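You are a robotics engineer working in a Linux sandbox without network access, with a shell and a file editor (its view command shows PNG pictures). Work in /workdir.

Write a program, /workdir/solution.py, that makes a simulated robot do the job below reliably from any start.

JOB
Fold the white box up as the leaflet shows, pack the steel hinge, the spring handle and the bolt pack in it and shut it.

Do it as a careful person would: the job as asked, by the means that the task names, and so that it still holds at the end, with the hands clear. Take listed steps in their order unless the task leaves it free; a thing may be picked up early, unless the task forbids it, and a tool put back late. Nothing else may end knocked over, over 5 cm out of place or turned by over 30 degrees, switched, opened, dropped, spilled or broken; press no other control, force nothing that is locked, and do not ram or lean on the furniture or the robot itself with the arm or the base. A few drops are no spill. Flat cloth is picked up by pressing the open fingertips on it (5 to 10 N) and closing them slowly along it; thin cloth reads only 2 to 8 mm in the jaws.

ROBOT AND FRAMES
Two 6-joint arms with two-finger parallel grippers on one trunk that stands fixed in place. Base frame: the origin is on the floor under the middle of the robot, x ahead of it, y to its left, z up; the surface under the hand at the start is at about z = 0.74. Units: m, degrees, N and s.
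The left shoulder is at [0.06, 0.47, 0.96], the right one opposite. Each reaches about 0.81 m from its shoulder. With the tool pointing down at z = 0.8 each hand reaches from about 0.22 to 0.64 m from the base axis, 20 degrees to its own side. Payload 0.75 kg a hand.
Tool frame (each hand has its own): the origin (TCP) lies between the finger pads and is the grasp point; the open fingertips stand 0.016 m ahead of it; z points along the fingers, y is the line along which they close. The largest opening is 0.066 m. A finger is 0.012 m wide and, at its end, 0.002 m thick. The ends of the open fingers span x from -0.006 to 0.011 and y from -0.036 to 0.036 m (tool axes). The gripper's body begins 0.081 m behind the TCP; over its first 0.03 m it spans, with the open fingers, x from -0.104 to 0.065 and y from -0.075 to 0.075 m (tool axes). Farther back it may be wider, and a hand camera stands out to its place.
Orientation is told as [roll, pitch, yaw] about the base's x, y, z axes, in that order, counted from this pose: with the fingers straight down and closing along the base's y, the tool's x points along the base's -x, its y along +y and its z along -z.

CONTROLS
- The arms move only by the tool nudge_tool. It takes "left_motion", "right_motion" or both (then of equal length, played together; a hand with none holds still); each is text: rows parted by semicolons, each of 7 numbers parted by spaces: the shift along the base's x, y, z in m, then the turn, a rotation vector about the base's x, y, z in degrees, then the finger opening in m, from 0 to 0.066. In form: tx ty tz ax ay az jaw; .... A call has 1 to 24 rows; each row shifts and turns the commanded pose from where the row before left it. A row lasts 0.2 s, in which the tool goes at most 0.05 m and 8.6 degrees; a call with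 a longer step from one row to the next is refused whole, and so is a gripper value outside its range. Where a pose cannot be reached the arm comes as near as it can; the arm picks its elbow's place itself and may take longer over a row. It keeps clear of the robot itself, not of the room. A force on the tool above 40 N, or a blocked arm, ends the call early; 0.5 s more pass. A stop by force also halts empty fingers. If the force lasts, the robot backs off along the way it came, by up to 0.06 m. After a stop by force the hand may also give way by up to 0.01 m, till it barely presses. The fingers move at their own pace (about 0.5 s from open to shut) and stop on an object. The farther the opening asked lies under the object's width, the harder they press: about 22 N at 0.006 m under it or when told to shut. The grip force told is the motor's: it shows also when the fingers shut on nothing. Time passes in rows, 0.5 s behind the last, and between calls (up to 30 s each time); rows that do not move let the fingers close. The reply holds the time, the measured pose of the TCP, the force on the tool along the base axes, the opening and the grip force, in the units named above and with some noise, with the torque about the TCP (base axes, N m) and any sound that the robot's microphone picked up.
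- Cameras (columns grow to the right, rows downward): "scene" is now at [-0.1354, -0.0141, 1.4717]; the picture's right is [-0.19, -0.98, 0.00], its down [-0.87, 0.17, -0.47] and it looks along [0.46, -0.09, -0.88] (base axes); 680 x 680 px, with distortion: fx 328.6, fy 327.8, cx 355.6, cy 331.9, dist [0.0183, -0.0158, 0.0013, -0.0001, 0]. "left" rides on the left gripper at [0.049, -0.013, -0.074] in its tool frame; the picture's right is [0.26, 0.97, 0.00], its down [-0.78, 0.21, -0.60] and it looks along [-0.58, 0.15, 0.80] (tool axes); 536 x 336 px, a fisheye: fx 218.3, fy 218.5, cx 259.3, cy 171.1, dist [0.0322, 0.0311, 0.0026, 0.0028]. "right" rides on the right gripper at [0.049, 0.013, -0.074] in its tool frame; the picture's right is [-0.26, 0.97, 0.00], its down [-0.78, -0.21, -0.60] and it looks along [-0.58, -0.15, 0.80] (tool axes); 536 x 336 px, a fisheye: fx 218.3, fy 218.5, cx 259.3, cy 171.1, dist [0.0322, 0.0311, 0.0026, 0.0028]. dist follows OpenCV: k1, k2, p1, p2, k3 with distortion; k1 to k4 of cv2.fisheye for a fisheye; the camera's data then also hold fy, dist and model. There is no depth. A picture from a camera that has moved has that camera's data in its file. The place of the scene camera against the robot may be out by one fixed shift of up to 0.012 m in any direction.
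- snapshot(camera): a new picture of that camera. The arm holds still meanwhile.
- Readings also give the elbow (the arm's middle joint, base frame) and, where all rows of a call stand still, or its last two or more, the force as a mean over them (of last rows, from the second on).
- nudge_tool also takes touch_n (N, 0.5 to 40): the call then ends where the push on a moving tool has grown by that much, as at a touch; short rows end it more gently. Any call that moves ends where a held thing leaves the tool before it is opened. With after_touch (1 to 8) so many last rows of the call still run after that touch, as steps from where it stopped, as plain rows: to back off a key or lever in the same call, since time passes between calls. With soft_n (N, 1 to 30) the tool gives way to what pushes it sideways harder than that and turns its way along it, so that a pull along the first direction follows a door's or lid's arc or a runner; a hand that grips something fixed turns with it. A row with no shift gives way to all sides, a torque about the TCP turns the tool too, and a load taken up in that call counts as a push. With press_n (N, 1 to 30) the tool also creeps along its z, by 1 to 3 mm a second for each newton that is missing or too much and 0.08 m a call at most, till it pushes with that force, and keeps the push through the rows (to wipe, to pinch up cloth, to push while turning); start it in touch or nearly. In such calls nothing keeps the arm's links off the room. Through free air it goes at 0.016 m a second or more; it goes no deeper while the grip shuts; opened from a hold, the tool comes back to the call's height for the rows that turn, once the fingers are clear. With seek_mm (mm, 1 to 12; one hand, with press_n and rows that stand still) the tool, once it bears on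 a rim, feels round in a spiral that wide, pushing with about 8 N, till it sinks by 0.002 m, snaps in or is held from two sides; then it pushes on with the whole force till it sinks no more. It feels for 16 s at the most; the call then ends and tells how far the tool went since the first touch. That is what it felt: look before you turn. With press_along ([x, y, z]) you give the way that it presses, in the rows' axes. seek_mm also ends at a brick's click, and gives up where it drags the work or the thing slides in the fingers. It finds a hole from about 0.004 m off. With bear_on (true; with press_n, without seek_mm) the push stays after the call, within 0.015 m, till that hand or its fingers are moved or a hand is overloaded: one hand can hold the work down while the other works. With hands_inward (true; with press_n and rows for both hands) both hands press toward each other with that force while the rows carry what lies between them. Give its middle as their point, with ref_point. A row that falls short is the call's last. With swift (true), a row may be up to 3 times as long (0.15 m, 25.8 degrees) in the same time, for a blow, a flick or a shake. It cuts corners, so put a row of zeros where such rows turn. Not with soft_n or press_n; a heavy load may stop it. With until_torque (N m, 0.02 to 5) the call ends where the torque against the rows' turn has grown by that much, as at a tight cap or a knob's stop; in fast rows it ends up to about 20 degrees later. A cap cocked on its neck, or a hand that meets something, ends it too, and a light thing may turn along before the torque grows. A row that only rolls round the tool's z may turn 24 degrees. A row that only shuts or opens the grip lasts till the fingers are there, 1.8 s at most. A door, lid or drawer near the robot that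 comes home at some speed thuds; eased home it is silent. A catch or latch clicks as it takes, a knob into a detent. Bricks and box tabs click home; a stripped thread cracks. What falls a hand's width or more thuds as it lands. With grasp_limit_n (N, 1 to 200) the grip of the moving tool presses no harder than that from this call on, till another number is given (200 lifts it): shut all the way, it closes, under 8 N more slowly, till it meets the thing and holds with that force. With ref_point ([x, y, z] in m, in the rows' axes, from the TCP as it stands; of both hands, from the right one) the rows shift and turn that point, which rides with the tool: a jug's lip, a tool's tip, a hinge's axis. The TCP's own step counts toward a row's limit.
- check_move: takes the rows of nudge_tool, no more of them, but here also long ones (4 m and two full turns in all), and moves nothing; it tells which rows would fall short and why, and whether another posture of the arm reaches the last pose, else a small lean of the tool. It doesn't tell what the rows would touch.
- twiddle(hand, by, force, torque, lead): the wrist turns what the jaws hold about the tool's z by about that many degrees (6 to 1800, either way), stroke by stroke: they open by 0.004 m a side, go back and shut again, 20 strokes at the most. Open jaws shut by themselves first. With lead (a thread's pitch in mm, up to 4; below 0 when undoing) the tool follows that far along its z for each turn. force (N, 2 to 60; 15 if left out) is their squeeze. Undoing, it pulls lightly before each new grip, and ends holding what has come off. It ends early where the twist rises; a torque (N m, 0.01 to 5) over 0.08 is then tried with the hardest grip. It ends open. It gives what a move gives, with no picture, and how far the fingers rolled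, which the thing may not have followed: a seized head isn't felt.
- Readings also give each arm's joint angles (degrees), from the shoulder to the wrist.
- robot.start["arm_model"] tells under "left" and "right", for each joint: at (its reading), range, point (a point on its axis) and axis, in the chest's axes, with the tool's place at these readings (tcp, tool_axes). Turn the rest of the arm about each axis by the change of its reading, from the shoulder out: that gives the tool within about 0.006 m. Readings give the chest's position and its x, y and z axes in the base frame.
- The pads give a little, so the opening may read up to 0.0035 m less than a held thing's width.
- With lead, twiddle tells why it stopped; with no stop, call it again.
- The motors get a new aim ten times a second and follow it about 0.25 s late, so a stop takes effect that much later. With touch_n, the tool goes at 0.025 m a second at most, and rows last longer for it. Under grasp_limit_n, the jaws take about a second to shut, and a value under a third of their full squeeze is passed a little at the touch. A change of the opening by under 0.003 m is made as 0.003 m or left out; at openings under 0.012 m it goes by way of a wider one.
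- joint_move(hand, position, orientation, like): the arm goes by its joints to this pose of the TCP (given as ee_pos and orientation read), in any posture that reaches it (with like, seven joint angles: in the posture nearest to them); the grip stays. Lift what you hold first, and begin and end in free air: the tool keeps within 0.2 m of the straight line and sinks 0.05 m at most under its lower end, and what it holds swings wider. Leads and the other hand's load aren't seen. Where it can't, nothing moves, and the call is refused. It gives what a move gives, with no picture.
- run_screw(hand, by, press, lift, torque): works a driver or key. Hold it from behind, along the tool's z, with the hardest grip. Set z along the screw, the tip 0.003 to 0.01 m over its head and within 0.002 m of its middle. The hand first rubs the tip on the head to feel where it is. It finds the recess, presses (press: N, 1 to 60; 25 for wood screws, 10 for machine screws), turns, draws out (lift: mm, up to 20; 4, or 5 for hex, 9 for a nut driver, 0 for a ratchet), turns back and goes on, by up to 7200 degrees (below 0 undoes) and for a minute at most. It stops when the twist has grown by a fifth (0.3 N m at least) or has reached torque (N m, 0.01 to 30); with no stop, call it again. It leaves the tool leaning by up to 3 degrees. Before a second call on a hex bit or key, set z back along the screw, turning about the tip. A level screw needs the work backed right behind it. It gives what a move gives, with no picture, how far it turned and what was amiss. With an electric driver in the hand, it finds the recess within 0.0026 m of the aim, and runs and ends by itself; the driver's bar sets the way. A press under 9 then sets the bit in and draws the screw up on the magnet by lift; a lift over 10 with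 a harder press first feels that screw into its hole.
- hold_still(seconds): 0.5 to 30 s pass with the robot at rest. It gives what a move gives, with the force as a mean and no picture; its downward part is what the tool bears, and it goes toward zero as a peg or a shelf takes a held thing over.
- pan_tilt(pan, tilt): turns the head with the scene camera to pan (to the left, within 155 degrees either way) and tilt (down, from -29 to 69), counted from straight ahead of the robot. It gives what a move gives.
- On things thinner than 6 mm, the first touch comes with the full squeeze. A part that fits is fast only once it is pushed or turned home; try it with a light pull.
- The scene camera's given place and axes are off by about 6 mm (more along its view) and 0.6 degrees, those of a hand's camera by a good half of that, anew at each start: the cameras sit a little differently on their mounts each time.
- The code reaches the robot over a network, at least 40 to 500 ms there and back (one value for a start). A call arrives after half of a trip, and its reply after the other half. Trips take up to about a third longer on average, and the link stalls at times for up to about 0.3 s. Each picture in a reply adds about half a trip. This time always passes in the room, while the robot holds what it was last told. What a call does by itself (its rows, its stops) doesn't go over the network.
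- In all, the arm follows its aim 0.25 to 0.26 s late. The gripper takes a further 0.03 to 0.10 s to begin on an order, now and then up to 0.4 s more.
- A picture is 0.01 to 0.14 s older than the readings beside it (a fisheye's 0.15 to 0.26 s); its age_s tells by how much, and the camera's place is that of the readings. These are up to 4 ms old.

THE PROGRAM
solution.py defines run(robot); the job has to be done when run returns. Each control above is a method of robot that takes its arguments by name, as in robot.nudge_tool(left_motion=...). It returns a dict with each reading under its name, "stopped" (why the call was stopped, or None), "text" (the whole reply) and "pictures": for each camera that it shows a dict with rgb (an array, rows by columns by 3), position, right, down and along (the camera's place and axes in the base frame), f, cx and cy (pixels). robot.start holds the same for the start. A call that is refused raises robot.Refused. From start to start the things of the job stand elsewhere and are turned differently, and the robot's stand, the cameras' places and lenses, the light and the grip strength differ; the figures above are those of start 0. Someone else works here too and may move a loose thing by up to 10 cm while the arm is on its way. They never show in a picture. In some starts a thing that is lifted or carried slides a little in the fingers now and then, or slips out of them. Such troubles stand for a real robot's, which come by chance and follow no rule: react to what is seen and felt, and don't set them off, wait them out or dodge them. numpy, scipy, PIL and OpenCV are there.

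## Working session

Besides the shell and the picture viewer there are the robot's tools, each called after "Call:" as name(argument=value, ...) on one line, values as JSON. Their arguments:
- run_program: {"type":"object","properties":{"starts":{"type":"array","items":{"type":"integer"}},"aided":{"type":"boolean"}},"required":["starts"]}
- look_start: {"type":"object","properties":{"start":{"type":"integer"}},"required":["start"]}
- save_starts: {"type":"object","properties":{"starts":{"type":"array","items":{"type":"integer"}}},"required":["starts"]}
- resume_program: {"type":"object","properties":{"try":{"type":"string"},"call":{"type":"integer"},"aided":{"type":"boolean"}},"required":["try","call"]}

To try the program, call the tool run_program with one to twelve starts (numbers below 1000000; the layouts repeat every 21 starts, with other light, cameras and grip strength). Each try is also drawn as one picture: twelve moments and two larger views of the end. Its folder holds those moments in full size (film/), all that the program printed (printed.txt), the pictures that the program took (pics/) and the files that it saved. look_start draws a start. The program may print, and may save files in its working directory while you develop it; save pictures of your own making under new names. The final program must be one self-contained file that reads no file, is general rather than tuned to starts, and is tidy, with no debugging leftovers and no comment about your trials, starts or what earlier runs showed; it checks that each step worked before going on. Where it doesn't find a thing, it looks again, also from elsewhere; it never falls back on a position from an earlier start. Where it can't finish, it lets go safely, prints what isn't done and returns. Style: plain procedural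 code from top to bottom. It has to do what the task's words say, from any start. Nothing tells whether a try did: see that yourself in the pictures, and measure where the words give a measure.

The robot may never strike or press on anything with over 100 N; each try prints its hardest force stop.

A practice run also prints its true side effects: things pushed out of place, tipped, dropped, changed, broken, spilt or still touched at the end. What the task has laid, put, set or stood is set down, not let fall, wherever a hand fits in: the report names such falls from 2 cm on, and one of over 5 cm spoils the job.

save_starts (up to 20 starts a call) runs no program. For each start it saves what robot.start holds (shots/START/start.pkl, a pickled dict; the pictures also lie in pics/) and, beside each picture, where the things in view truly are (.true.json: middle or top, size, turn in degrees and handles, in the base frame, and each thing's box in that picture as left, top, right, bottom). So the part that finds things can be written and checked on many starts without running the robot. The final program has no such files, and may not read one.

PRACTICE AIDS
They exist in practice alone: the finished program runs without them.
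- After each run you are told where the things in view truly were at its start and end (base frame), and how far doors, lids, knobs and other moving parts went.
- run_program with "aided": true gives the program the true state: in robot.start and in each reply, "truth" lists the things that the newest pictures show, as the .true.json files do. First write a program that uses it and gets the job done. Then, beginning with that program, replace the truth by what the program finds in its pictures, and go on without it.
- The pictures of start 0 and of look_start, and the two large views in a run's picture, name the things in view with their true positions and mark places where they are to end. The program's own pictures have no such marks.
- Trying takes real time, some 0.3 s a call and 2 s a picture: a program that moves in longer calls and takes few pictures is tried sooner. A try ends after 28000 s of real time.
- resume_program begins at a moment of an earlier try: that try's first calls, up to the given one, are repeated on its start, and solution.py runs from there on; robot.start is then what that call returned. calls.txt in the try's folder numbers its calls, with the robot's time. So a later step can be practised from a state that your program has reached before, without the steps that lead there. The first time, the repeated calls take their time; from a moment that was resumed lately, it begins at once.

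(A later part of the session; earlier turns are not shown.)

```bash
cd /workdir/dev; cat a_kin.py
```

```text
"""Fold a flat roll-front mailer box with two arms, pack three parts in it and shut it.

Places on the box are in mm, in its own axes: x toward the front wall, y toward the near side, z up.
Places on the table are in m, as (along, across): along its near edge and away from that edge.
A pose is (TCP, tool axes, finger opening).
"""
import re
from itertools import chain, product

import cv2
import numpy as np
from scipy.ndimage import map_coordinates
from scipy.optimize import least_squares
from scipy.spatial import cKDTree
from scipy.spatial.distance import cdist
from scipy.spatial.transform import Rotation

HANDS = ('left', 'right')
SHOULDER = {'left': np.array([0.06, 0.47, 0.96]), 'right': np.array([0.06, -0.47, 0.96])}
UPPER_ARM, FOREARM, WRIST, TIP = 0.306, 0.300, 0.200, 0.016
ELBOW_CRANK = 11.31
OPEN = 66
TABLE = 0.74
DECK_FRONT, DECK_TOP = 0.18, 0.833
FINGERS_DOWN = np.diag([-1.0, 1.0, -1.0])
DOWN = [0, 0, -1]
UP = np.array([0, 0, 1.0])

# Degrees by which the soft joints trail their command and rest beyond it.
FRICTION = np.array([0.07, 0.80, 0.45, 0.25, 0.30, 0.15])
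SAG = {'left': np.array([0, 1.15, 0.8, 0, 0.05, 0]), 'right': np.array([0, 0.85, 0.25, 0, 0.1, 0])}

# The robot, its latest reply, and all that has been measured so far.
S = {}


# ---------------------------------------------------------------- geometry and kinematics

def cos(deg):
    return np.cos(np.radians(deg))


def sin(deg):
    return np.sin(np.radians(deg))


def heading_of(v):
    return np.degrees(np.arctan2(v[1], v[0]))


def wrap(deg, period=360):
    return (deg + period / 2) % period - period / 2


def unit(v):
    return v / np.linalg.norm(v, axis=-1, keepdims=True)


def rot(axis, deg):
    x, y, z = axis
    cross = np.array([[0, -z, y], [z, 0, -x], [-y, x, 0]])
    return np.eye(3) + sin(deg) * cross + (1 - cos(deg)) * cross @ cross


def rx(deg):
    c, s = cos(deg), sin(deg)
    return np.array([[1, 0, 0], [0, c, -s], [0, s, c]])


def ry(deg):
    c, s = cos(deg), sin(deg)
    return np.array([[c, 0, s], [0, 1, 0], [-s, 0, c]])


def rz(deg):
    c, s = cos(deg), sin(deg)
    return np.array([[c, -s, 0], [s, c, 0], [0, 0, 1]])


def on_table(along, across, height=0.0):
    """Base coordinates of places on the table, which stands at 45 degrees to the robot."""
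    return np.stack(np.broadcast_arrays((along + across) * cos(45), (along - across) * cos(45), TABLE + height), -1)


def table_place(point):
    return (point[..., 0] + point[..., 1]) * cos(45), (point[..., 0] - point[..., 1]) * cos(45)


def links(hand, q):
    """Elbow, wrist, tool axes, and the axes of the four joints that gravity loads."""
    side = 1 if hand == 'right' else -1
    waist = rz(side * q[0])
    elbow = SHOULDER[hand] + UPPER_ARM * waist @ ry(q[1] + ELBOW_CRANK)[:, 2]
    forearm = waist @ ry(q[1] + q[2] - 90) @ rx(side * q[3])
    flange = forearm @ ry(q[4]) @ rx(side * q[5])
    axes = np.array([waist[:, 1], waist[:, 1], side * forearm[:, 0], forearm[:, 1]])
    return elbow, elbow + FOREARM * forearm[:, 0], flange[:, ::-1] * [-1, 1, 1], axes


def forward(hand, q):
    _, wrist, axes, _ = links(hand, q)
    return wrist + WRIST * axes[:, 2], axes


def inverse(hand, tcp, axes):
    side = 1 if hand == 'right' else -1
    wrist = tcp - WRIST * axes[:, 2] - SHOULDER[hand]
    far = min(np.linalg.norm(wrist), UPPER_ARM + FOREARM - 1e-4)
    at_shoulder = np.degrees(np.arccos((UPPER_ARM ** 2 + far ** 2 - FOREARM ** 2) / (2 * UPPER_ARM * far)))
    at_elbow = np.degrees(np.arccos((UPPER_ARM ** 2 + FOREARM ** 2 - far ** 2) / (2 * UPPER_ARM * FOREARM)))
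    upper = heading_of((wrist[2], np.hypot(*wrist[:2]))) - at_shoulder
    m = (rz(heading_of(wrist)) @ ry(upper + 90 - at_elbow)).T @ (axes[:, ::-1] * [1, 1, -1])
    return np.array([side * heading_of(wrist), upper - ELBOW_CRANK, 180 + ELBOW_CRANK - at_elbow,
                     side * heading_of((-m[2, 0], m[1, 0])), np.degrees(np.arccos(np.clip(m[0, 0], -1, 1))),
                     side * heading_of((m[0, 2], m[0, 1]))])


def gravity(hand, q):
    """The torque (N m) of the arm's own weight on its second to fifth joints."""
    elbow, wrist, axes, joint_axes = links(hand, q)
    shoulder = SHOULDER[hand]
    grip = 8.8 * 0.08 * axes[:, 2]
    fore = grip + (8.8 + 7.8 / 2) * (wrist - elbow)
    upper = fore + (8.8 + 7.8 + 7.8 / 2) * (elbow - shoulder)
    levers = np.array([upper, fore, grip, grip])
    return levers[:, 0] * joint_axes[:, 1] - levers[:, 1] * joint_axes[:, 0]


def joint_error(errors, load):
    """True less read joint angles, from an arm's offsets and its give under that load."""
    return errors[:6] + np.r_[0, errors[6:10] * load, 0]


def reading(hand):
    axes = Rotation.from_euler('xyz', S['reply'][hand + '_orientation'], degrees=True).as_matrix() @ FINGERS_DOWN
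    return np.array(S['reply'][hand + '_ee_pos'], float), axes


def opening(hand):
    return 1000 * S['reply'][hand + '_opening']


def true_joints(hand):
    q = inverse(hand, *reading(hand))
    return q + joint_error(S['errors'][hand], gravity(hand, q))


def actual(hand):
    return forward(hand, true_joints(hand))


def ease(hand, pose):
    """How far (in mm, or their like in degrees) a pose lies inside what the arm does well."""
    q = inverse(hand, *pose[:2])
    far = np.linalg.norm(pose[0] - WRIST * pose[1][:, 2] - SHOULDER[hand])
    return min(1000 * (UPPER_ARM + FOREARM - far), 2 * (q[4] - 12), 2 * (118 - q[4]), 168 - abs(q[5]), 120 - abs(q[3]))


def balls(hand, q, jaw):
    """Middles and radii of balls that cover the gripper and the forearm."""
    elbow, wrist, axes, _ = links(hand, q)
    finger = ((1, 12, 4), (5, -5, 8), (9, -25, 12), (14, -45, 16), (18, -65, 20))
    parts = [(0, side * (jaw / 2 + out), z, radius) for side in (-1, 1) for out, z, radius in finger]
    parts += [(0, y, -97, 22) for y in (-55, -28, 0, 28, 55)]
    parts += [(49, 13 if hand == 'right' else -13, -74, 17), (30, 0, -90, 12), (-80, 0, -110, 30),
              (-50, 0, -130, 20), (0, 0, -130, 30), (0, 0, -165, 30), (0, 0, -200, 35)]
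    parts = np.array(parts) / 1000
    middles = wrist + (parts[:, :3] + WRIST * UP) @ axes.T
    return np.r_[middles, np.linspace(wrist, elbow, 11)[1:]], np.r_[parts[:, 3], [0.035] * 10]


# ---------------------------------------------------------------- poses

def tool_axes(toward, lean, closing):
    """Fingers that lean with their tips toward a heading and, before leaning, close along another."""
    return rot((sin(toward), -cos(toward), 0), lean) @ rz(closing - 90) @ FINGERS_DOWN


def tips_at(point, axes, jaw):
    return point - TIP * axes[:, 2], axes, jaw


def box_point(point):
    middle, heading = S['box']
    return middle + np.asarray(point, float) @ rz(heading).T / 1000


def in_box_axes(point):
    middle, heading = S['box']
    return (point - middle) @ rz(heading) * 1000


def at(x, y, z, lean, closing, jaw=0, finger=0):
    """The fingertips' middle, or the tip on one side of the tool's y, at a place on the box."""
    heading = S['box'][1]
    axes = tool_axes(heading + heading_of(lean), np.hypot(*lean), heading + closing)
    return tips_at(box_point((x, y, z)) - finger * jaw / 2000 * axes[:, 1], axes, jaw)


def pointing(point, along, closing, jaw=0):
    """The fingertips at a place on the box, pointing and closing along two directions in its axes."""
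    return tips_at(box_point(point), rz(S['box'][1]) @ np.c_[np.cross(closing, along), closing, along], jaw)


def shifted(pose, by):
    return (pose[0] + rz(S['box'][1]) @ by / 1000,) + pose[1:]


def swung(pose, point, axis, deg):
    """The pose swung about a line of the box."""
    pivot, turn = box_point(point), rot(rz(S['box'][1]) @ axis, deg)
    return pivot + turn @ (pose[0] - pivot), turn @ pose[1], pose[2]


def between(a, b, part):
    turn = Rotation.from_matrix(b[1] @ a[1].T).as_rotvec()
    return a[0] + (b[0] - a[0]) * part, Rotation.from_rotvec(turn * part).as_matrix() @ a[1], b[2]


def steps_between(a, b, step, turn):
    angle = np.degrees(Rotation.from_matrix(b[1] @ a[1].T).magnitude())
    return max(1, int(np.ceil(max(1000 * np.linalg.norm(b[0] - a[0]) / step, angle / turn) - 1e-6)))


# ---------------------------------------------------------------- motion

def command(hand, pose):
    """What to tell the arm so that it truly comes to the pose."""
    q = inverse(hand, *pose[:2])
    q = q - joint_error(S['errors'][hand], gravity(hand, q)) - SAG[hand] + FRICTION * S['way'][hand]
    return forward(hand, q) + (pose[2],)


def take_stock(hand):
    """Go on from where the arm is, as it does itself after a stop."""
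    S['told'][hand] = reading(hand) + (S['aim'][hand][2],)
    S['aim'][hand] = actual(hand) + (S['aim'][hand][2],)


def settle(hand):
    """In free air, command a pose outright, so that the rows again count from a known one."""
    tcp, axes = actual(hand)
    S['way'][hand] = np.zeros(6)
    S['aim'][hand] = tcp + 0.003 * UP, axes, S['aim'][hand][2]
    told = S['told'][hand] = command(hand, S['aim'][hand])
    angles = Rotation.from_matrix(told[1] @ FINGERS_DOWN).as_euler('xyz', degrees=True)
    S['reply'] = S['robot'].joint_move(hand=hand, position=told[0].tolist(), orientation=angles.tolist(),
                                       like=list(S['reply'][hand + '_joint angles']))


def plan_rows(paths, step, turn):
    """The commands, row by row, that lead the hands along their paths, each with its waypoint's number."""
    rows, before = [], {hand: S['told'][hand] for hand in paths}
    for k in range(max(map(len, paths.values()))):
        legs = {hand: (S['aim'][hand], path[min(k, len(path) - 1)]) for hand, path in paths.items()}
        count = max(steps_between(a, b, step, turn) for a, b in legs.values())
        for i in range(1, count + 1):
            after = {}
            for hand, (a, b) in legs.items():
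                pose = between(a, b, i / count)
                travel = inverse(hand, *pose[:2]) - inverse(hand, *S['aim'][hand][:2])
                S['way'][hand] = np.clip(S['way'][hand] + travel / 0.15, -1, 1)
                S['aim'][hand] = pose
                after[hand] = command(hand, pose)
            parts = max(steps_between(before[hand], after[hand], 49, 8.5) for hand in paths)
            rows += [(k, {hand: between(before[hand], after[hand], j / parts) for hand in paths})
                     for j in range(1, parts + 1)]
            before = after
    return rows


def row_text(hand, pose):
    tcp, axes, _ = S['told'][hand]
    S['told'][hand] = pose
    turn = Rotation.from_matrix(pose[1] @ axes.T).as_rotvec(degrees=True)
    return ' '.join('%.6f' % v for v in (*(pose[0] - tcp), *turn, pose[2] / 1000))


def move(left=None, right=None, step=30, turn=7, rest=0, **options):
    """Lead one hand or both to a pose, or through a list of poses, by step mm and turn degrees a row."""
    paths = {hand: path if isinstance(path, list) else [path] for hand, path in zip(HANDS, (left, right)) if path}
    rows = plan_rows(paths, step, turn)
    rows += rows[-1:] * rest
    for first in range(0, len(rows), 24):
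        batch = rows[first:first + 24]
        motions = {hand + '_motion': '; '.join(row_text(hand, row[hand]) for _, row in batch) for hand in paths}
        reply = S['reply'] = S['robot'].nudge_tool(**motions, **options)
        S['heard'] += re.findall(r'heard: (.*)', reply['text'])
        if not reply['stopped'] and 'out of reach' not in reply['text']:
            continue
        for hand in paths:
            take_stock(hand)
        slip = re.search(r'stopped in row (\d+)[^\n]*left the tool', reply['text'])
        if not slip:
            raise RuntimeError(reply['stopped'] or 'a pose was out of reach')
        done = batch[min(int(slip.group(1)), len(batch)) - 1][0]
        remaining = {hand: path[min(done, len(path) - 1):] for hand, path in paths.items()}
        return move(**remaining, step=step, turn=turn, rest=rest, **options)


def go(**goals):
    """Travel evenly in the joints, and no lower than the line between both ends."""
    paths = {}
    for hand, goal in goals.items():
        start = S['aim'][hand]
        q0, q1 = inverse(hand, *start[:2]), inverse(hand, *goal[:2])
        paths[hand] = []
        for part in np.linspace(0, 1, int(np.abs(q1 - q0).max() / 15) + 2)[1:-1]:
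            tcp, axes = forward(hand, q0 + (q1 - q0) * part)
            tcp[2] = max(tcp[2], start[0][2] + (goal[0][2] - start[0][2]) * part)
            paths[hand].append((tcp, axes, goal[2]))
        paths[hand].append(goal)
    move(**paths, step=40, turn=8)


def move_hand(hand, path, **options):
    move(**{hand: path}, **options)


def set_jaw(hand, jaw):
    move_hand(hand, S['aim'][hand][:2] + (jaw,), rest=3 if jaw == 0 else 2)


def servo(hand, path, most):
    """Follow a path against a load, making up for the arm's give by at most so many mm."""
    extra = np.zeros(3)
    for pose in path:
        move_hand(hand, (pose[0] + extra,) + pose[1:], step=6)
        extra = np.clip(extra + 0.7 * (pose[0] - actual(hand)[0]), -most / 1000, most / 1000)


def wait(seconds):
    S['reply'] = S['robot'].hold_still(seconds=seconds)


def hold_down(hand, pose, force):
    """From above, press the fingertips on the card at the pose and keep up the push."""
    move_hand(hand, [shifted(pose, 20 * UP), pose], step=12)
    move_hand(hand, pose, rest=3, press_n=force, press_along=DOWN, bear_on=True)


def lift_off(hand, by):
    move_hand(hand, shifted(S['aim'][hand], by), step=15)
    settle(hand)
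```

```bash
cd /workdir/dev; cat b_see.py
```

```text
# ---------------------------------------------------------------- the box's shape

def strip(x0, y0, x1, y1):
    return [(x0, -y0), (x1, -y1), (x1, y1), (x0, y0)]


def list_panels():
    """For each panel: what it hangs on, a point of that crease, the way out from it, its outline when flat."""
    tab = [(191.5, 31), (194.5, 33), (194.5, 62), (191.5, 64), (191.5, 82), (141.5, 82)]
    panels = {
        'base': (None, (0, 0), (1, 0), strip(-81.5, 86.5, 81.5, 86.5)),
        'front wall': ('base', (81.5, 0), (1, 0), strip(81.5, 86.5, 134.5, 86.5)),
        'wall top': ('front wall', (134.5, 0), (1, 0), strip(134.5, 84.5, 141.5, 84.5)),
        'inner wall': ('wall top', (141.5, 0), (1, 0), [(x, -y) for x, y in tab[::-1]] + tab),
        'back wall': ('base', (-81.5, 0), (-1, 0), strip(-81.5, 86.5, -134.5, 86.5)),
        'lid': ('back wall', (-134.5, 0), (-1, 0), strip(-134.5, 82.5, -287.5, 82.5)),
        'flap': ('lid', (-287.5, 0), (-1, 0), strip(-287.5, 80, -331.5, 68))}
    ear = np.array([(78.3, 89.5), (136.8, 89.5), (136.8, 128), (118, 138), (78.3, 138)])
    wall = np.array([(78.3, 86.5), (78.3, 139.5), (-78.3, 139.5), (-78.3, 86.5)])
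    wing = np.array([(-140, 82.5), (-146, 100), (-165, 116), (-190, 127), (-264, 127), (-283, 82.5)])
    for side, sy in SIDES.items():
        panels[side + ' side'] = ('base', (0, 86.5 * sy), (0, sy), wall * (1, sy))
        panels[side + ' wing'] = ('lid', (0, 82.5 * sy), (0, sy), wing * (1, sy))
        for end, sx in ENDS.items():
            panels[f'{side} {end} ear'] = (side + ' side', (78.3 * sx, 0), (sx, 0), ear * (sx, sy))
    return panels


def draw_blank():
    """The flat blank in half millimetres, each panel by its number from 1 on."""
    sheet = np.zeros((600, 1120), np.uint8)
    for number, outline in OUTLINES:
        cv2.fillPoly(sheet, [np.round((outline + SHEET_ORIGIN) * 2).astype(np.int32)], number + 1)
    for slot in SLOTS:
        cv2.fillPoly(sheet, [np.round((slot + SHEET_ORIGIN) * 2).astype(np.int32)], 0)
    return sheet


def panel_at(points):
    column, row = np.moveaxis(np.clip((points[..., :2] + SHEET_ORIGIN) * 2 + 0.5, 0, (1119, 599)).astype(int), -1, 0)
    return SHEET[row, column].astype(int) - 1


def sample_edges():
    """Points along all edges: their panel, place on the flat blank, way out, and whether the edge is a cut."""
    samples = []
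    for number, outline in OUTLINES + [(0, slot) for slot in SLOTS]:
        for a, b in zip(outline, np.roll(outline, -1, 0)):
            length = np.linalg.norm(b - a)
            out = np.array([b[1] - a[1], a[0] - b[0]]) / length
            for part in (np.arange(length // 7) + 0.5) / max(length // 7, 1):
                point = a + (b - a) * part
                way = out if panel_at(point - 1.2 * out) == number else -out
                samples.append((number, (*point, 1.5), (*way, 0), panel_at(point + 1.2 * way) < 0))
    return [np.array(column) for column in zip(*samples)]


SIDES = {'near': 1, 'far': -1}
ENDS = {'front': 1, 'back': -1}
PANELS = list_panels()
NUMBER = {name: number for number, name in enumerate(PANELS)}
OUTLINES = [(NUMBER[name], np.array(panel[3], float)) for name, panel in PANELS.items()]
SLOTS = [np.array([(72.3, 29.5), (76.8, 29.5), (76.8, 65.5), (72.3, 65.5)]) * (1, sy) for sy in (1, -1)]
SHEET_ORIGIN = np.array([350, 150])
SHEET = draw_blank()
EDGE_PANEL, EDGE_POINT, EDGE_OUT, EDGE_CUT = sample_edges()


def panel_frames(frame, folds):
    """Turn and shift that take each panel from the flat blank (mm) to the base frame (mm)."""
    turns, shifts = [frame[1]], [1000 * frame[0]]
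    for name, (parent, crease, out, _) in list(PANELS.items())[1:]:
        fold, crease = rot((out[1], -out[0], 0), folds[name]), np.array([*crease, 1.5])
        turns.append(turns[NUMBER[parent]] @ fold)
        shifts.append(shifts[NUMBER[parent]] + turns[NUMBER[parent]] @ (crease - fold @ crease))
    return np.array(turns), np.array(shifts)


def placed(frames, panel, flat):
    return (np.einsum('...ij,...j->...i', frames[0][panel], flat) + frames[1][panel]) / 1000


def first_hit(frames, eye, points):
    """How far beyond each point (mm; negative before it) the line of sight first meets the card."""
    turns, shifts = frames
    start = np.einsum('kji,kj->ki', turns, 1000 * eye - shifts)[:, None]
    rays = 1000 * (points - eye) @ turns
    part = (1.5 - start[..., 2]) / (rays[..., 2] + 1e-9)
    hit = (panel_at(start + part[..., None] * rays) == np.arange(len(turns))[:, None]) & (part > 0)
    return (np.where(hit, part, np.inf).min(0) - 1) * np.linalg.norm(rays[0], axis=1)


def hanging_on(names):
    """The numbers of these panels and of all that hang on them."""
    names = set(names)
    for name, panel in PANELS.items():
        if panel[0] in names:
            names.add(name)
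    return [NUMBER[name] for name in names]


def level_frame(box):
    return box[0], rz(box[1])


# ---------------------------------------------------------------- pictures

def corrected(axes, eye, errors):
    return Rotation.from_rotvec(errors[:3], degrees=True).as_matrix() @ axes, eye + errors[3:] / 1000


def camera_place(view, errors):
    """A camera's axes (as rows) and place, given the errors of its arm and its mount."""
    camera = view['camera']
    if camera == 'scene':
        return corrected(*S['mount'][camera], errors)
    tcp, tool = forward(camera, view['joints'] + joint_error(errors, view['load']))
    axes, eye = corrected(*S['mount'][camera], errors[10:])
    return axes @ tool.T, tcp + tool @ eye


def project(view, points, place=None):
    axes, eye = place or view['place']
    x, y, z = np.moveaxis((points - eye) @ axes.T, -1, 0)
    k = view['dist']
    if view['model'] == 'fisheye':
        off_axis = np.hypot(x, y) + 1e-9
        angle = np.arctan2(off_axis, z)
        scale = angle * np.polyval([k[3], k[2], k[1], k[0], 1], angle ** 2) / off_axis
        u, v = x * scale, y * scale
    else:
        x, y = x / z, y / z
        r2 = np.minimum(x * x + y * y, 3)
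        scale = np.polyval([k[4], k[1], k[0], 1], r2)
        u = x * scale + 2 * k[2] * x * y + k[3] * (r2 + 2 * x * x)
        v = y * scale + 2 * k[3] * x * y + k[2] * (r2 + 2 * y * y)
    return np.stack([u * view['f'] + view['cx'], v * view['fy'] + view['cy']], -1)


def sample(image, pixels):
    return map_coordinates(image, [pixels[..., 1], pixels[..., 0]], order=1, output=np.float32)


def robot_mask(view):
    """The pixels of the scene camera that the arms or the robot's deck may cover."""
    mask = np.zeros(view['rgb'].shape[:2], np.uint8)
    for hand in HANDS:
        middles, radii = balls(hand, true_joints(hand), opening(hand))
        sizes = view['f'] * (radii + 0.008) / ((middles - view['place'][1]) @ view['place'][0][2])
        for pixel, size in zip(project(view, middles), sizes):
            cv2.circle(mask, tuple(int(v) for v in pixel), int(size + 1), 1, -1)
    deck = [(DECK_FRONT + 0.008, y, DECK_TOP) for y in np.linspace(-0.7, 0.5, 9)] + [(0, 0.5, DECK_TOP), (0, -0.7, DECK_TOP)]
    return cv2.fillPoly(mask, [project(view, np.array(deck)).astype(np.int32)], 1) > 0


def finger_mask(view):
    """The pixels of a hand's camera that show the robot or lie outside its lens's circle."""
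    rows, columns = np.indices(view['dark'].shape)
    _, blobs = cv2.connectedComponents(cv2.morphologyEx(view['dark'].astype(np.uint8), cv2.MORPH_OPEN, disc(5)))
    rim = np.hypot(columns - view['cx'], rows - view['cy']) > 245
    joined = np.isin(blobs, np.r_[blobs[rim], blobs[0], blobs[-1]]) & (blobs > 0)
    return rim | (cv2.dilate(joined.astype(np.uint8), disc(7)) > 0)


def wood_colour(view, colour):
    """The table's colour in this camera, from the brownest part of where the table is."""
    pixels = project(view, on_table(*np.mgrid[0:0.6:0.006, 0.23:0.6:0.006]))
    seen = np.stack([sample(colour[..., k], pixels).ravel() for k in range(3)], -1)
    seen = seen[seen[:, 0] > 0.4 * np.percentile(seen[:, 0], 90)]
    tint = np.log(seen[:, 2] / seen[:, 0])
    return np.median(seen[np.abs(tint - np.percentile(tint, 20)) < 0.12], 0)


def interpret(picture, camera):
    """The picture with its camera's place and with maps of what its pixels show."""
    view = dict(picture, camera=camera, rgb=np.asarray(picture['rgb']))
    if camera != 'scene':
        view['joints'] = inverse(camera, *reading(camera))
        view['load'] = gravity(camera, view['joints'])
    view['place'] = camera_place(view, S['errors'][camera])
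    colour = cv2.GaussianBlur(view['rgb'].astype(np.float32), (0, 0), 0.8) + 4
    if camera not in S['wood']:
        S['wood'][camera] = wood_colour(view, colour)
    red, green, blue = np.moveaxis(np.log(colour / S['wood'][camera]), -1, 0)
    view['tint'] = blue - red
    view['blue'] = cv2.GaussianBlur(view['rgb'][..., 2].astype(np.float32), (0, 0), 0.5) + 4
    view['card'] = (view['tint'] > 0.2) & (blue > 0.4)
    view['yellow'] = (view['tint'] < -0.5) & (green > -0.4)
    view['wood'] = (np.abs(view['tint']) < 0.2) & (red > -0.7)
    view['dark'] = (red < -0.35) & (view['tint'] > 0.12) | (red < -0.9)
    view['clear'] = ~(robot_mask(view) if camera == 'scene' else finger_mask(view))
    return view


def take(camera):
    return interpret(S['robot'].snapshot(camera=camera)['pictures'][camera], camera)


def strongest_fall(image, pixels, normals, window, allowed):
    """Along each normal, the allowed place where the image falls most, and whether it is a distinct one."""
    offsets = np.arange(-window - 0.5, window + 0.6, 0.5)
    line = pixels[:, None] + offsets[:, None] * normals[:, None]
    inside, outside = sample(image, line - normals[:, None]), sample(image, line + normals[:, None])
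    fall = inside - outside
    peak = (fall[:, 1:-1] >= fall[:, :-2]) & (fall[:, 1:-1] > fall[:, 2:]) & (fall > 0.07 * (inside + outside))[:, 1:-1]
    peak &= allowed(line - 2 * normals[:, None], line + 2 * normals[:, None])[:, 1:-1]
    best = 1 + (peak * fall[:, 1:-1] * (2 - np.abs(offsets[1:-1]) / window)).argmax(1)
    before, top, after = (fall[np.arange(len(best)), best + k] for k in (-1, 0, 1))
    fine = 0.25 * (before - after) / np.minimum(before - 2 * top + after, -1e-6)
    return pixels + (offsets[best] + fine)[:, None] * normals, peak.any(1)


def level_plane(middle, reach, cell, height):
    offsets = np.arange(-reach, reach + 1, cell) / 1000
    return np.stack(np.broadcast_arrays(middle[0] + offsets, middle[1] + offsets[:, None], TABLE + height / 1000), -1)


def disc(size):
    return cv2.getStructuringElement(cv2.MORPH_ELLIPSE, (int(size) | 1,) * 2)


def best_match(plane, marks, cell, shapes):
    """Where in the plane and at which heading a shape best covers the marks, and how well (1 at the most)."""
    best = (-np.inf,)
    for heading, polygons in shapes:
        half = int((max(np.abs(polygon).max() for polygon in polygons) + 14) / cell)
        fine = np.zeros((6 * half + 3,) * 2, np.uint8)
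        for polygon in polygons:
            cv2.fillPoly(fine, [np.round(8 * (3 * (polygon / cell + half) + 1)).astype(np.int32)], 1, shift=3)
        body = cv2.resize(fine.astype(np.float32), (2 * half + 1,) * 2, interpolation=cv2.INTER_AREA)
        rim = cv2.dilate(body, disc(24 / cell)) - body
        pattern = 0.6 * body / body.sum() - 0.4 * rim / rim.sum()
        scores = cv2.matchTemplate(np.pad(marks.astype(np.float32), half), pattern, cv2.TM_CCORR)
        _, score, _, (i, j) = cv2.minMaxLoc(scores)
        best = max(best, (score, plane[j, i, 0], plane[j, i, 1], heading))
    return (np.array([best[1], best[2], TABLE]), best[3]), best[0]


def shadow(eye, points, middle, height):
    """Points as seen from the eye on a level plane, in mm from a place in that plane."""
    part = (eye[2] - TABLE - height / 1000) / np.maximum(eye[2] - points[:, 2:], 0.02)
    return 1000 * (eye + (points - eye) * part - middle)[:, :2]


# ---------------------------------------------------------------- finding the box

def seek_box(view, box, reach, turn):
    """The box's rough place within reach mm and turn degrees of a guess, and how well it fits there."""
    shapes = []
    for heading in box[1] + np.arange(-turn, turn + 1, 2.5):
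        frames = panel_frames((box[0], rz(heading)), S['folds'])
        corners = [placed(frames, number, np.c_[outline, np.full(len(outline), 1.5)]) for number, outline in OUTLINES]
        shapes.append((heading, [shadow(view['place'][1], points, box[0], 2) for points in corners]))
    plane = level_plane(box[0], reach + 340, 4, 2)
    marks = sample((2.0 * view['card'] - 1) * view['clear'], project(view, plane))
    along, across = table_place(plane)
    return best_match(plane, marks * (across < 0.64) * (along < S['end']), 4, shapes)[0]


def visible_edges(view, frames, panels):
    """The edge points of these panels that the view shows, and whether card lies behind them."""
    eye = view['place'][1]
    chosen = np.isin(EDGE_PANEL, panels)
    panel, flat, cut = EDGE_PANEL[chosen], EDGE_POINT[chosen], EDGE_CUT[chosen]
    out, face = np.einsum('nij,nj->ni', frames[0][panel], EDGE_OUT[chosen]), frames[0][panel][..., 2]
    middle = placed(frames, panel, flat)
    sight = middle - eye
    across = unit(np.cross(np.cross(out, face), sight))
    probe = across * np.sign((across * out).sum(1, keepdims=True)) * np.linalg.norm(sight, axis=1)[:, None] / view['f']
    flat = flat - 1.5 * UP * np.sign((sight * face).sum(1, keepdims=True))
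    point = placed(frames, panel, flat)
    pixel = project(view, point)
    normal = unit(project(view, point + probe) - pixel)
    hits = first_hit(frames, eye, np.concatenate([middle + k * probe for k in (0, -2.5, 1.2, 2.5)])).reshape(4, -1)
    backed = np.isfinite(hits[2:]).any(0)
    shown = (hits[0] > -7) & np.isfinite(hits[1]) & (cut | ~backed) & (sample(view['clear'], pixel) > 0.99)
    return panel[shown], flat[shown], pixel[shown], normal[shown], backed[shown]


def match_outline(view, frames, panels, window):
    """Points of the box's outline, each with the card's edge next to it in the picture; also how many were sought."""
    def card_ends(inner, outer):
        return (sample(view['card'], inner) > 0.5) & (sample(~view['card'] & view['clear'], outer) > 0.5)

    panel, flat, pixel, normal, backed = visible_edges(view, frames, panels)
    target, found = strongest_fall(view['blue'], pixel, normal, window, card_ends)
    found &= ~backed
    return (panel[found], flat[found], target[found], normal[found]), np.count_nonzero(~backed)


def misses(view, frames, matches, place=None):
    panel, flat, target, normal = matches
    return ((project(view, placed(frames, panel, flat), place) - target) * normal).sum(1)


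def fit_box(view, box, panels, free=(), windows=(5, 3, 2), level=True):
    """Draw the model onto the picture's edges. Gives the place, the folds, the edges that fit, and their share."""
    def state(x):
        tilt = Rotation.from_rotvec(x[3:6], degrees=True).as_matrix()
        folds = {**S['folds'], **{name: S['folds'][name] + change for name, change in zip(free, x[6:])}}
        return (box[0] + x[:3] / 1000, tilt @ rz(box[1])), folds

    doubt = np.array(([30, 30, 0.01, 0.01, 0.01, 10] if level else [30, 30, 30, 10, 10, 10]) + [20] * len(free))
    x = np.zeros(len(doubt))
    for window in windows:
        matches, sought = match_outline(view, panel_frames(*state(x)), panels, window)
        x = least_squares(lambda x: np.r_[misses(view, panel_frames(*state(x)), matches), x / doubt], x,
                          loss='cauchy', f_scale=window / 4, x_scale=doubt, max_nfev=15).x
    good = np.abs(misses(view, panel_frames(*state(x)), matches)) < 1
    found = np.r_[box[0][:2] + x[:2] / 1000, TABLE], box[1] + x[5]
    return found, state(x)[1], tuple(part[good] for part in matches), good.sum() / max(sought, 30)


def edge_evidence(view, folds, panels):
    """How much more speaks for than against these panels' edges lying where the folds put them."""
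    _, _, pixel, normal, backed = visible_edges(view, panel_frames(level_frame(S['box']), folds), panels)
    profile = sample(view['blue'], pixel[:, None] + np.array([-1.5, -0.5, 0.5, 1.5, 2.5])[:, None] * normal[:, None])
    step = 1 - profile[:, 3] / (profile[:, 0] + 1e-6)
    line = 1 - profile[:, 1:4].min(1) / (np.minimum(profile[:, 0], profile[:, 4]) + 1e-6)
    on_card = sample(view['card'], pixel - 2 * normal) > 0.4
    return (2 * on_card * np.clip(np.where(backed, np.maximum(line / 0.2, step / 0.6), step / 0.45), 0, 1) - 0.8).sum()


def scan_folds(view, ranges, panels):
    """The angles, out of a range for each named fold, that best suit the edges of those panels."""
    grid = np.stack(np.meshgrid(*ranges.values()), -1).reshape(-1, len(ranges))
    scores = [edge_evidence(view, {**S['folds'], **dict(zip(ranges, angles))}, panels) for angles in grid]
    return dict(zip(ranges, grid[np.argmax(scores)].astype(float)))


# ---------------------------------------------------------------- calibration on the flat blank

# The outline of an open fingertip as the hand's camera sees it, in tool axes (mm).
FINGERTIP = np.array([(11.5, 42.9, 0), (9.1, 33.3, 16), (-0.9, 33, 15.3), (-6.3, 34.4, 0)])

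# How far off these are apt to be: joints (degrees), their give (degrees per N m), a camera's axes and place (mm).
ARM_DOUBT = np.array([1.5, 1.5, 1.5, 2.5, 2.5, 2.5, 0.1, 0.25, 2, 2, 0.35, 0.35, 0.35, 4, 4, 4])
SCENE_DOUBT = np.array([0.6, 0.6, 0.6, 8, 8, 8])


def finger_misses(hand, matches, errors):
    view, points, target, normal = matches
    return ((project(view, points, corrected(*S['mount'][hand], errors)) - target) * normal).sum(1)


def match_fingers(hand, views):
    """The open fingertips' outline, found where all of a hand's pictures are dark."""
    image = np.max([cv2.GaussianBlur(view['rgb'][..., 0].astype(np.float32), (0, 0), 0.6) for view in views], 0) + 4
    lines = [np.linspace(a, b, 8)[1:-1] for a, b in zip(FINGERTIP, FINGERTIP[1:])]
    lines = np.array([line * (1, side, 1) for side in (1, -1) for line in lines]) / 1000
    points, shift = lines.reshape(-1, 3), np.zeros(3)
    for window in (20, 12, 6, 3, 2):
        place = corrected(*S['mount'][hand], np.r_[0, 0, 0, shift])
        pixel = project(views[0], lines, place)
        normal = unit(pixel[:, -1] - pixel[:, 0])[:, ::-1] * (1, -1)
        inward = pixel.reshape(2, -1, 2).mean(1).repeat(3, 0) - pixel.mean(1)
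        normal = (normal * np.sign((normal * inward).sum(1, keepdims=True))).repeat(6, 0)
        target, found = strongest_fall(image, pixel.reshape(-1, 2), normal, window,
                                       lambda bright, dark: sample(image, bright) > 1.6 * sample(image, dark))
        matches = views[0], points[found], target[found], normal[found]
        shift = least_squares(lambda x: np.r_[finger_misses(hand, matches, np.r_[0, 0, 0, x]), x / 6], shift,
                              loss='cauchy', f_scale=window / 4).x
    return matches


def match_blank(view):
    """The flat blank's edges in a view whose camera may be well off its given place; None if they don't fit."""
    box = seek_box(view, S['box'], 50, 10)
    _, _, matches, share = fit_box(view, box, range(len(PANELS)), windows=(14, 8, 4, 2, 2), level=False)
    return matches if share > 0.45 and len(matches[0]) > 40 else None


def calibrate():
    """Fit the errors of arms and cameras, and the blank's place in each survey, to all the surveys' pictures."""
    surveys = S['surveys']
    fingers = {hand: match_fingers(hand, [view for _, seen in surveys for view, _ in seen if view['camera'] == hand])
               for hand in HANDS}

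    def state(x):
        places = [(box[0] + (dx / 1000, dy / 1000, 0), box[1] + turn)
                  for (box, _), (dx, dy, turn) in zip(surveys, x[38:].reshape(-1, 3))]
        return {'left': x[:16], 'right': x[16:32], 'scene': x[32:38]}, places

    def residuals(x):
        errors, places = state(x)
        parts = [x / doubt] + [finger_misses(hand, fingers[hand], errors[hand][10:]) for hand in HANDS]
        for (middle, heading), (_, seen) in zip(places, surveys):
            for view, (_, flat, target, normal) in seen:
                place = camera_place(view, errors[view['camera']])
                pixel = project(view, middle + flat @ rz(heading).T / 1000, place)
                parts.append(((pixel - target) * normal).sum(1) * (1.5 if view['camera'] == 'scene' else 0.4))
        return np.concatenate(parts)

    doubt = np.r_[ARM_DOUBT, ARM_DOUBT, SCENE_DOUBT, [40, 40, 5] * len(surveys)]
    x = least_squares(residuals, np.zeros(len(doubt)), loss='soft_l1', x_scale=doubt, max_nfev=25).x
    S['errors'], places = state(x)
    S['box'] = places[-1]


# ---------------------------------------------------------------- finding the table and the parts

# For each part: its length and width, the height of its outline, and the width at which it is gripped (mm).
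PARTS = {'steel hinge': (70, 50, 7, 16), 'spring handle': (100, 24, 22, 22), 'bolt pack': (55, 40, 20, 40)}
TABLE_THICKNESS = 0.025


def measure_table(view):
    """How far across the table's near edge lies, and how far along its end."""
    along, across = np.mgrid[0.2:0.85:0.002, 0.1:0.6:0.002]
    top = sample(view['wood'], project(view, on_table(along, across))) > 0.5
    side = sample(view['wood'], project(view, on_table(along, across, -TABLE_THICKNESS))) > 0.5
    top, side = (cv2.morphologyEx(wood.astype(np.uint8), cv2.MORPH_OPEN, np.ones((7, 7))) for wood in (top, side))
    if side[50:200].any(1).mean() < 0.5:
        raise RuntimeError('the table is not in sight')
    S['edge'] = np.percentile(across[0][side[50:200].argmax(1)][side[50:200].any(1)], 35)
    S['end'] = np.median(along[-1, 0] - 0.002 * top[::-1, 70:].argmax(0))


def part_corners(name, place):
    length, width, height, _ = PARTS[name]
    corners = [(x * length, y * width, z * height) for x in (-0.5, 0, 0.5) for y in (-0.5, 0.5) for z in (0, 1)]
    return place[0] + np.array(corners) @ rz(place[1]).T / 1000


def part_marks(view, name, plane, cell, on_card):
    """From 1 where the plane looks like that part to -1 where it doesn't."""
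    pixels = project(view, plane)
    if name == 'bolt pack':
        marks = cv2.morphologyEx(sample(view['yellow'], pixels), cv2.MORPH_CLOSE, disc(14 / cell))
    elif name == 'steel hinge':
        marks = cv2.morphologyEx(sample(view['dark'], pixels), cv2.MORPH_CLOSE, disc(8 / cell))
    else:
        marks = sample(~view['card'] & ~view['yellow'] if on_card else view['tint'] > 0.17, pixels)
        marks = cv2.morphologyEx(marks, cv2.MORPH_CLOSE, disc((14 if on_card else 5) / cell))
    marks -= cv2.morphologyEx(marks, cv2.MORPH_OPEN, disc((38 if name == 'spring handle' else 80) / cell))
    along, across = table_place(plane)
    return (2 * marks - 1) * sample(view['clear'], pixels) * (across > S['edge']) * (across < 0.66) * (along < S['end'])


def seek_part(view, name, near, reach, on_card=False):
    """A part's middle and the heading of its long axis within about reach mm of a place; None if it isn't there."""
    # On the wood only the top of the shiny handle stands out, for its flanks mirror the table.
    gleam = name == 'spring handle' and not on_card
    height = PARTS[name][2] / 2
    found = near, 0.0
    for cell, headings in ((3, np.arange(0, 180, 9)), (1.2, np.arange(-9, 10, 1.5))):
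        shapes = []
        for heading in found[1] + headings:
            outline = shadow(view['place'][1], part_corners(name, (found[0], heading)), found[0], height)
            if gleam:
                outline = np.array(strip(-48, 7, 48, 7)) @ rz(heading)[:2, :2].T
            shapes.append((heading, [cv2.convexHull(outline.astype(np.float32))[:, 0]]))
        plane = level_plane(found[0], reach + 70, cell, height)
        found, score = best_match(plane, part_marks(view, name, plane, cell, on_card), cell, shapes)
        reach = 10
    S['score'] = score
    return found if score > 0.5 else None
```

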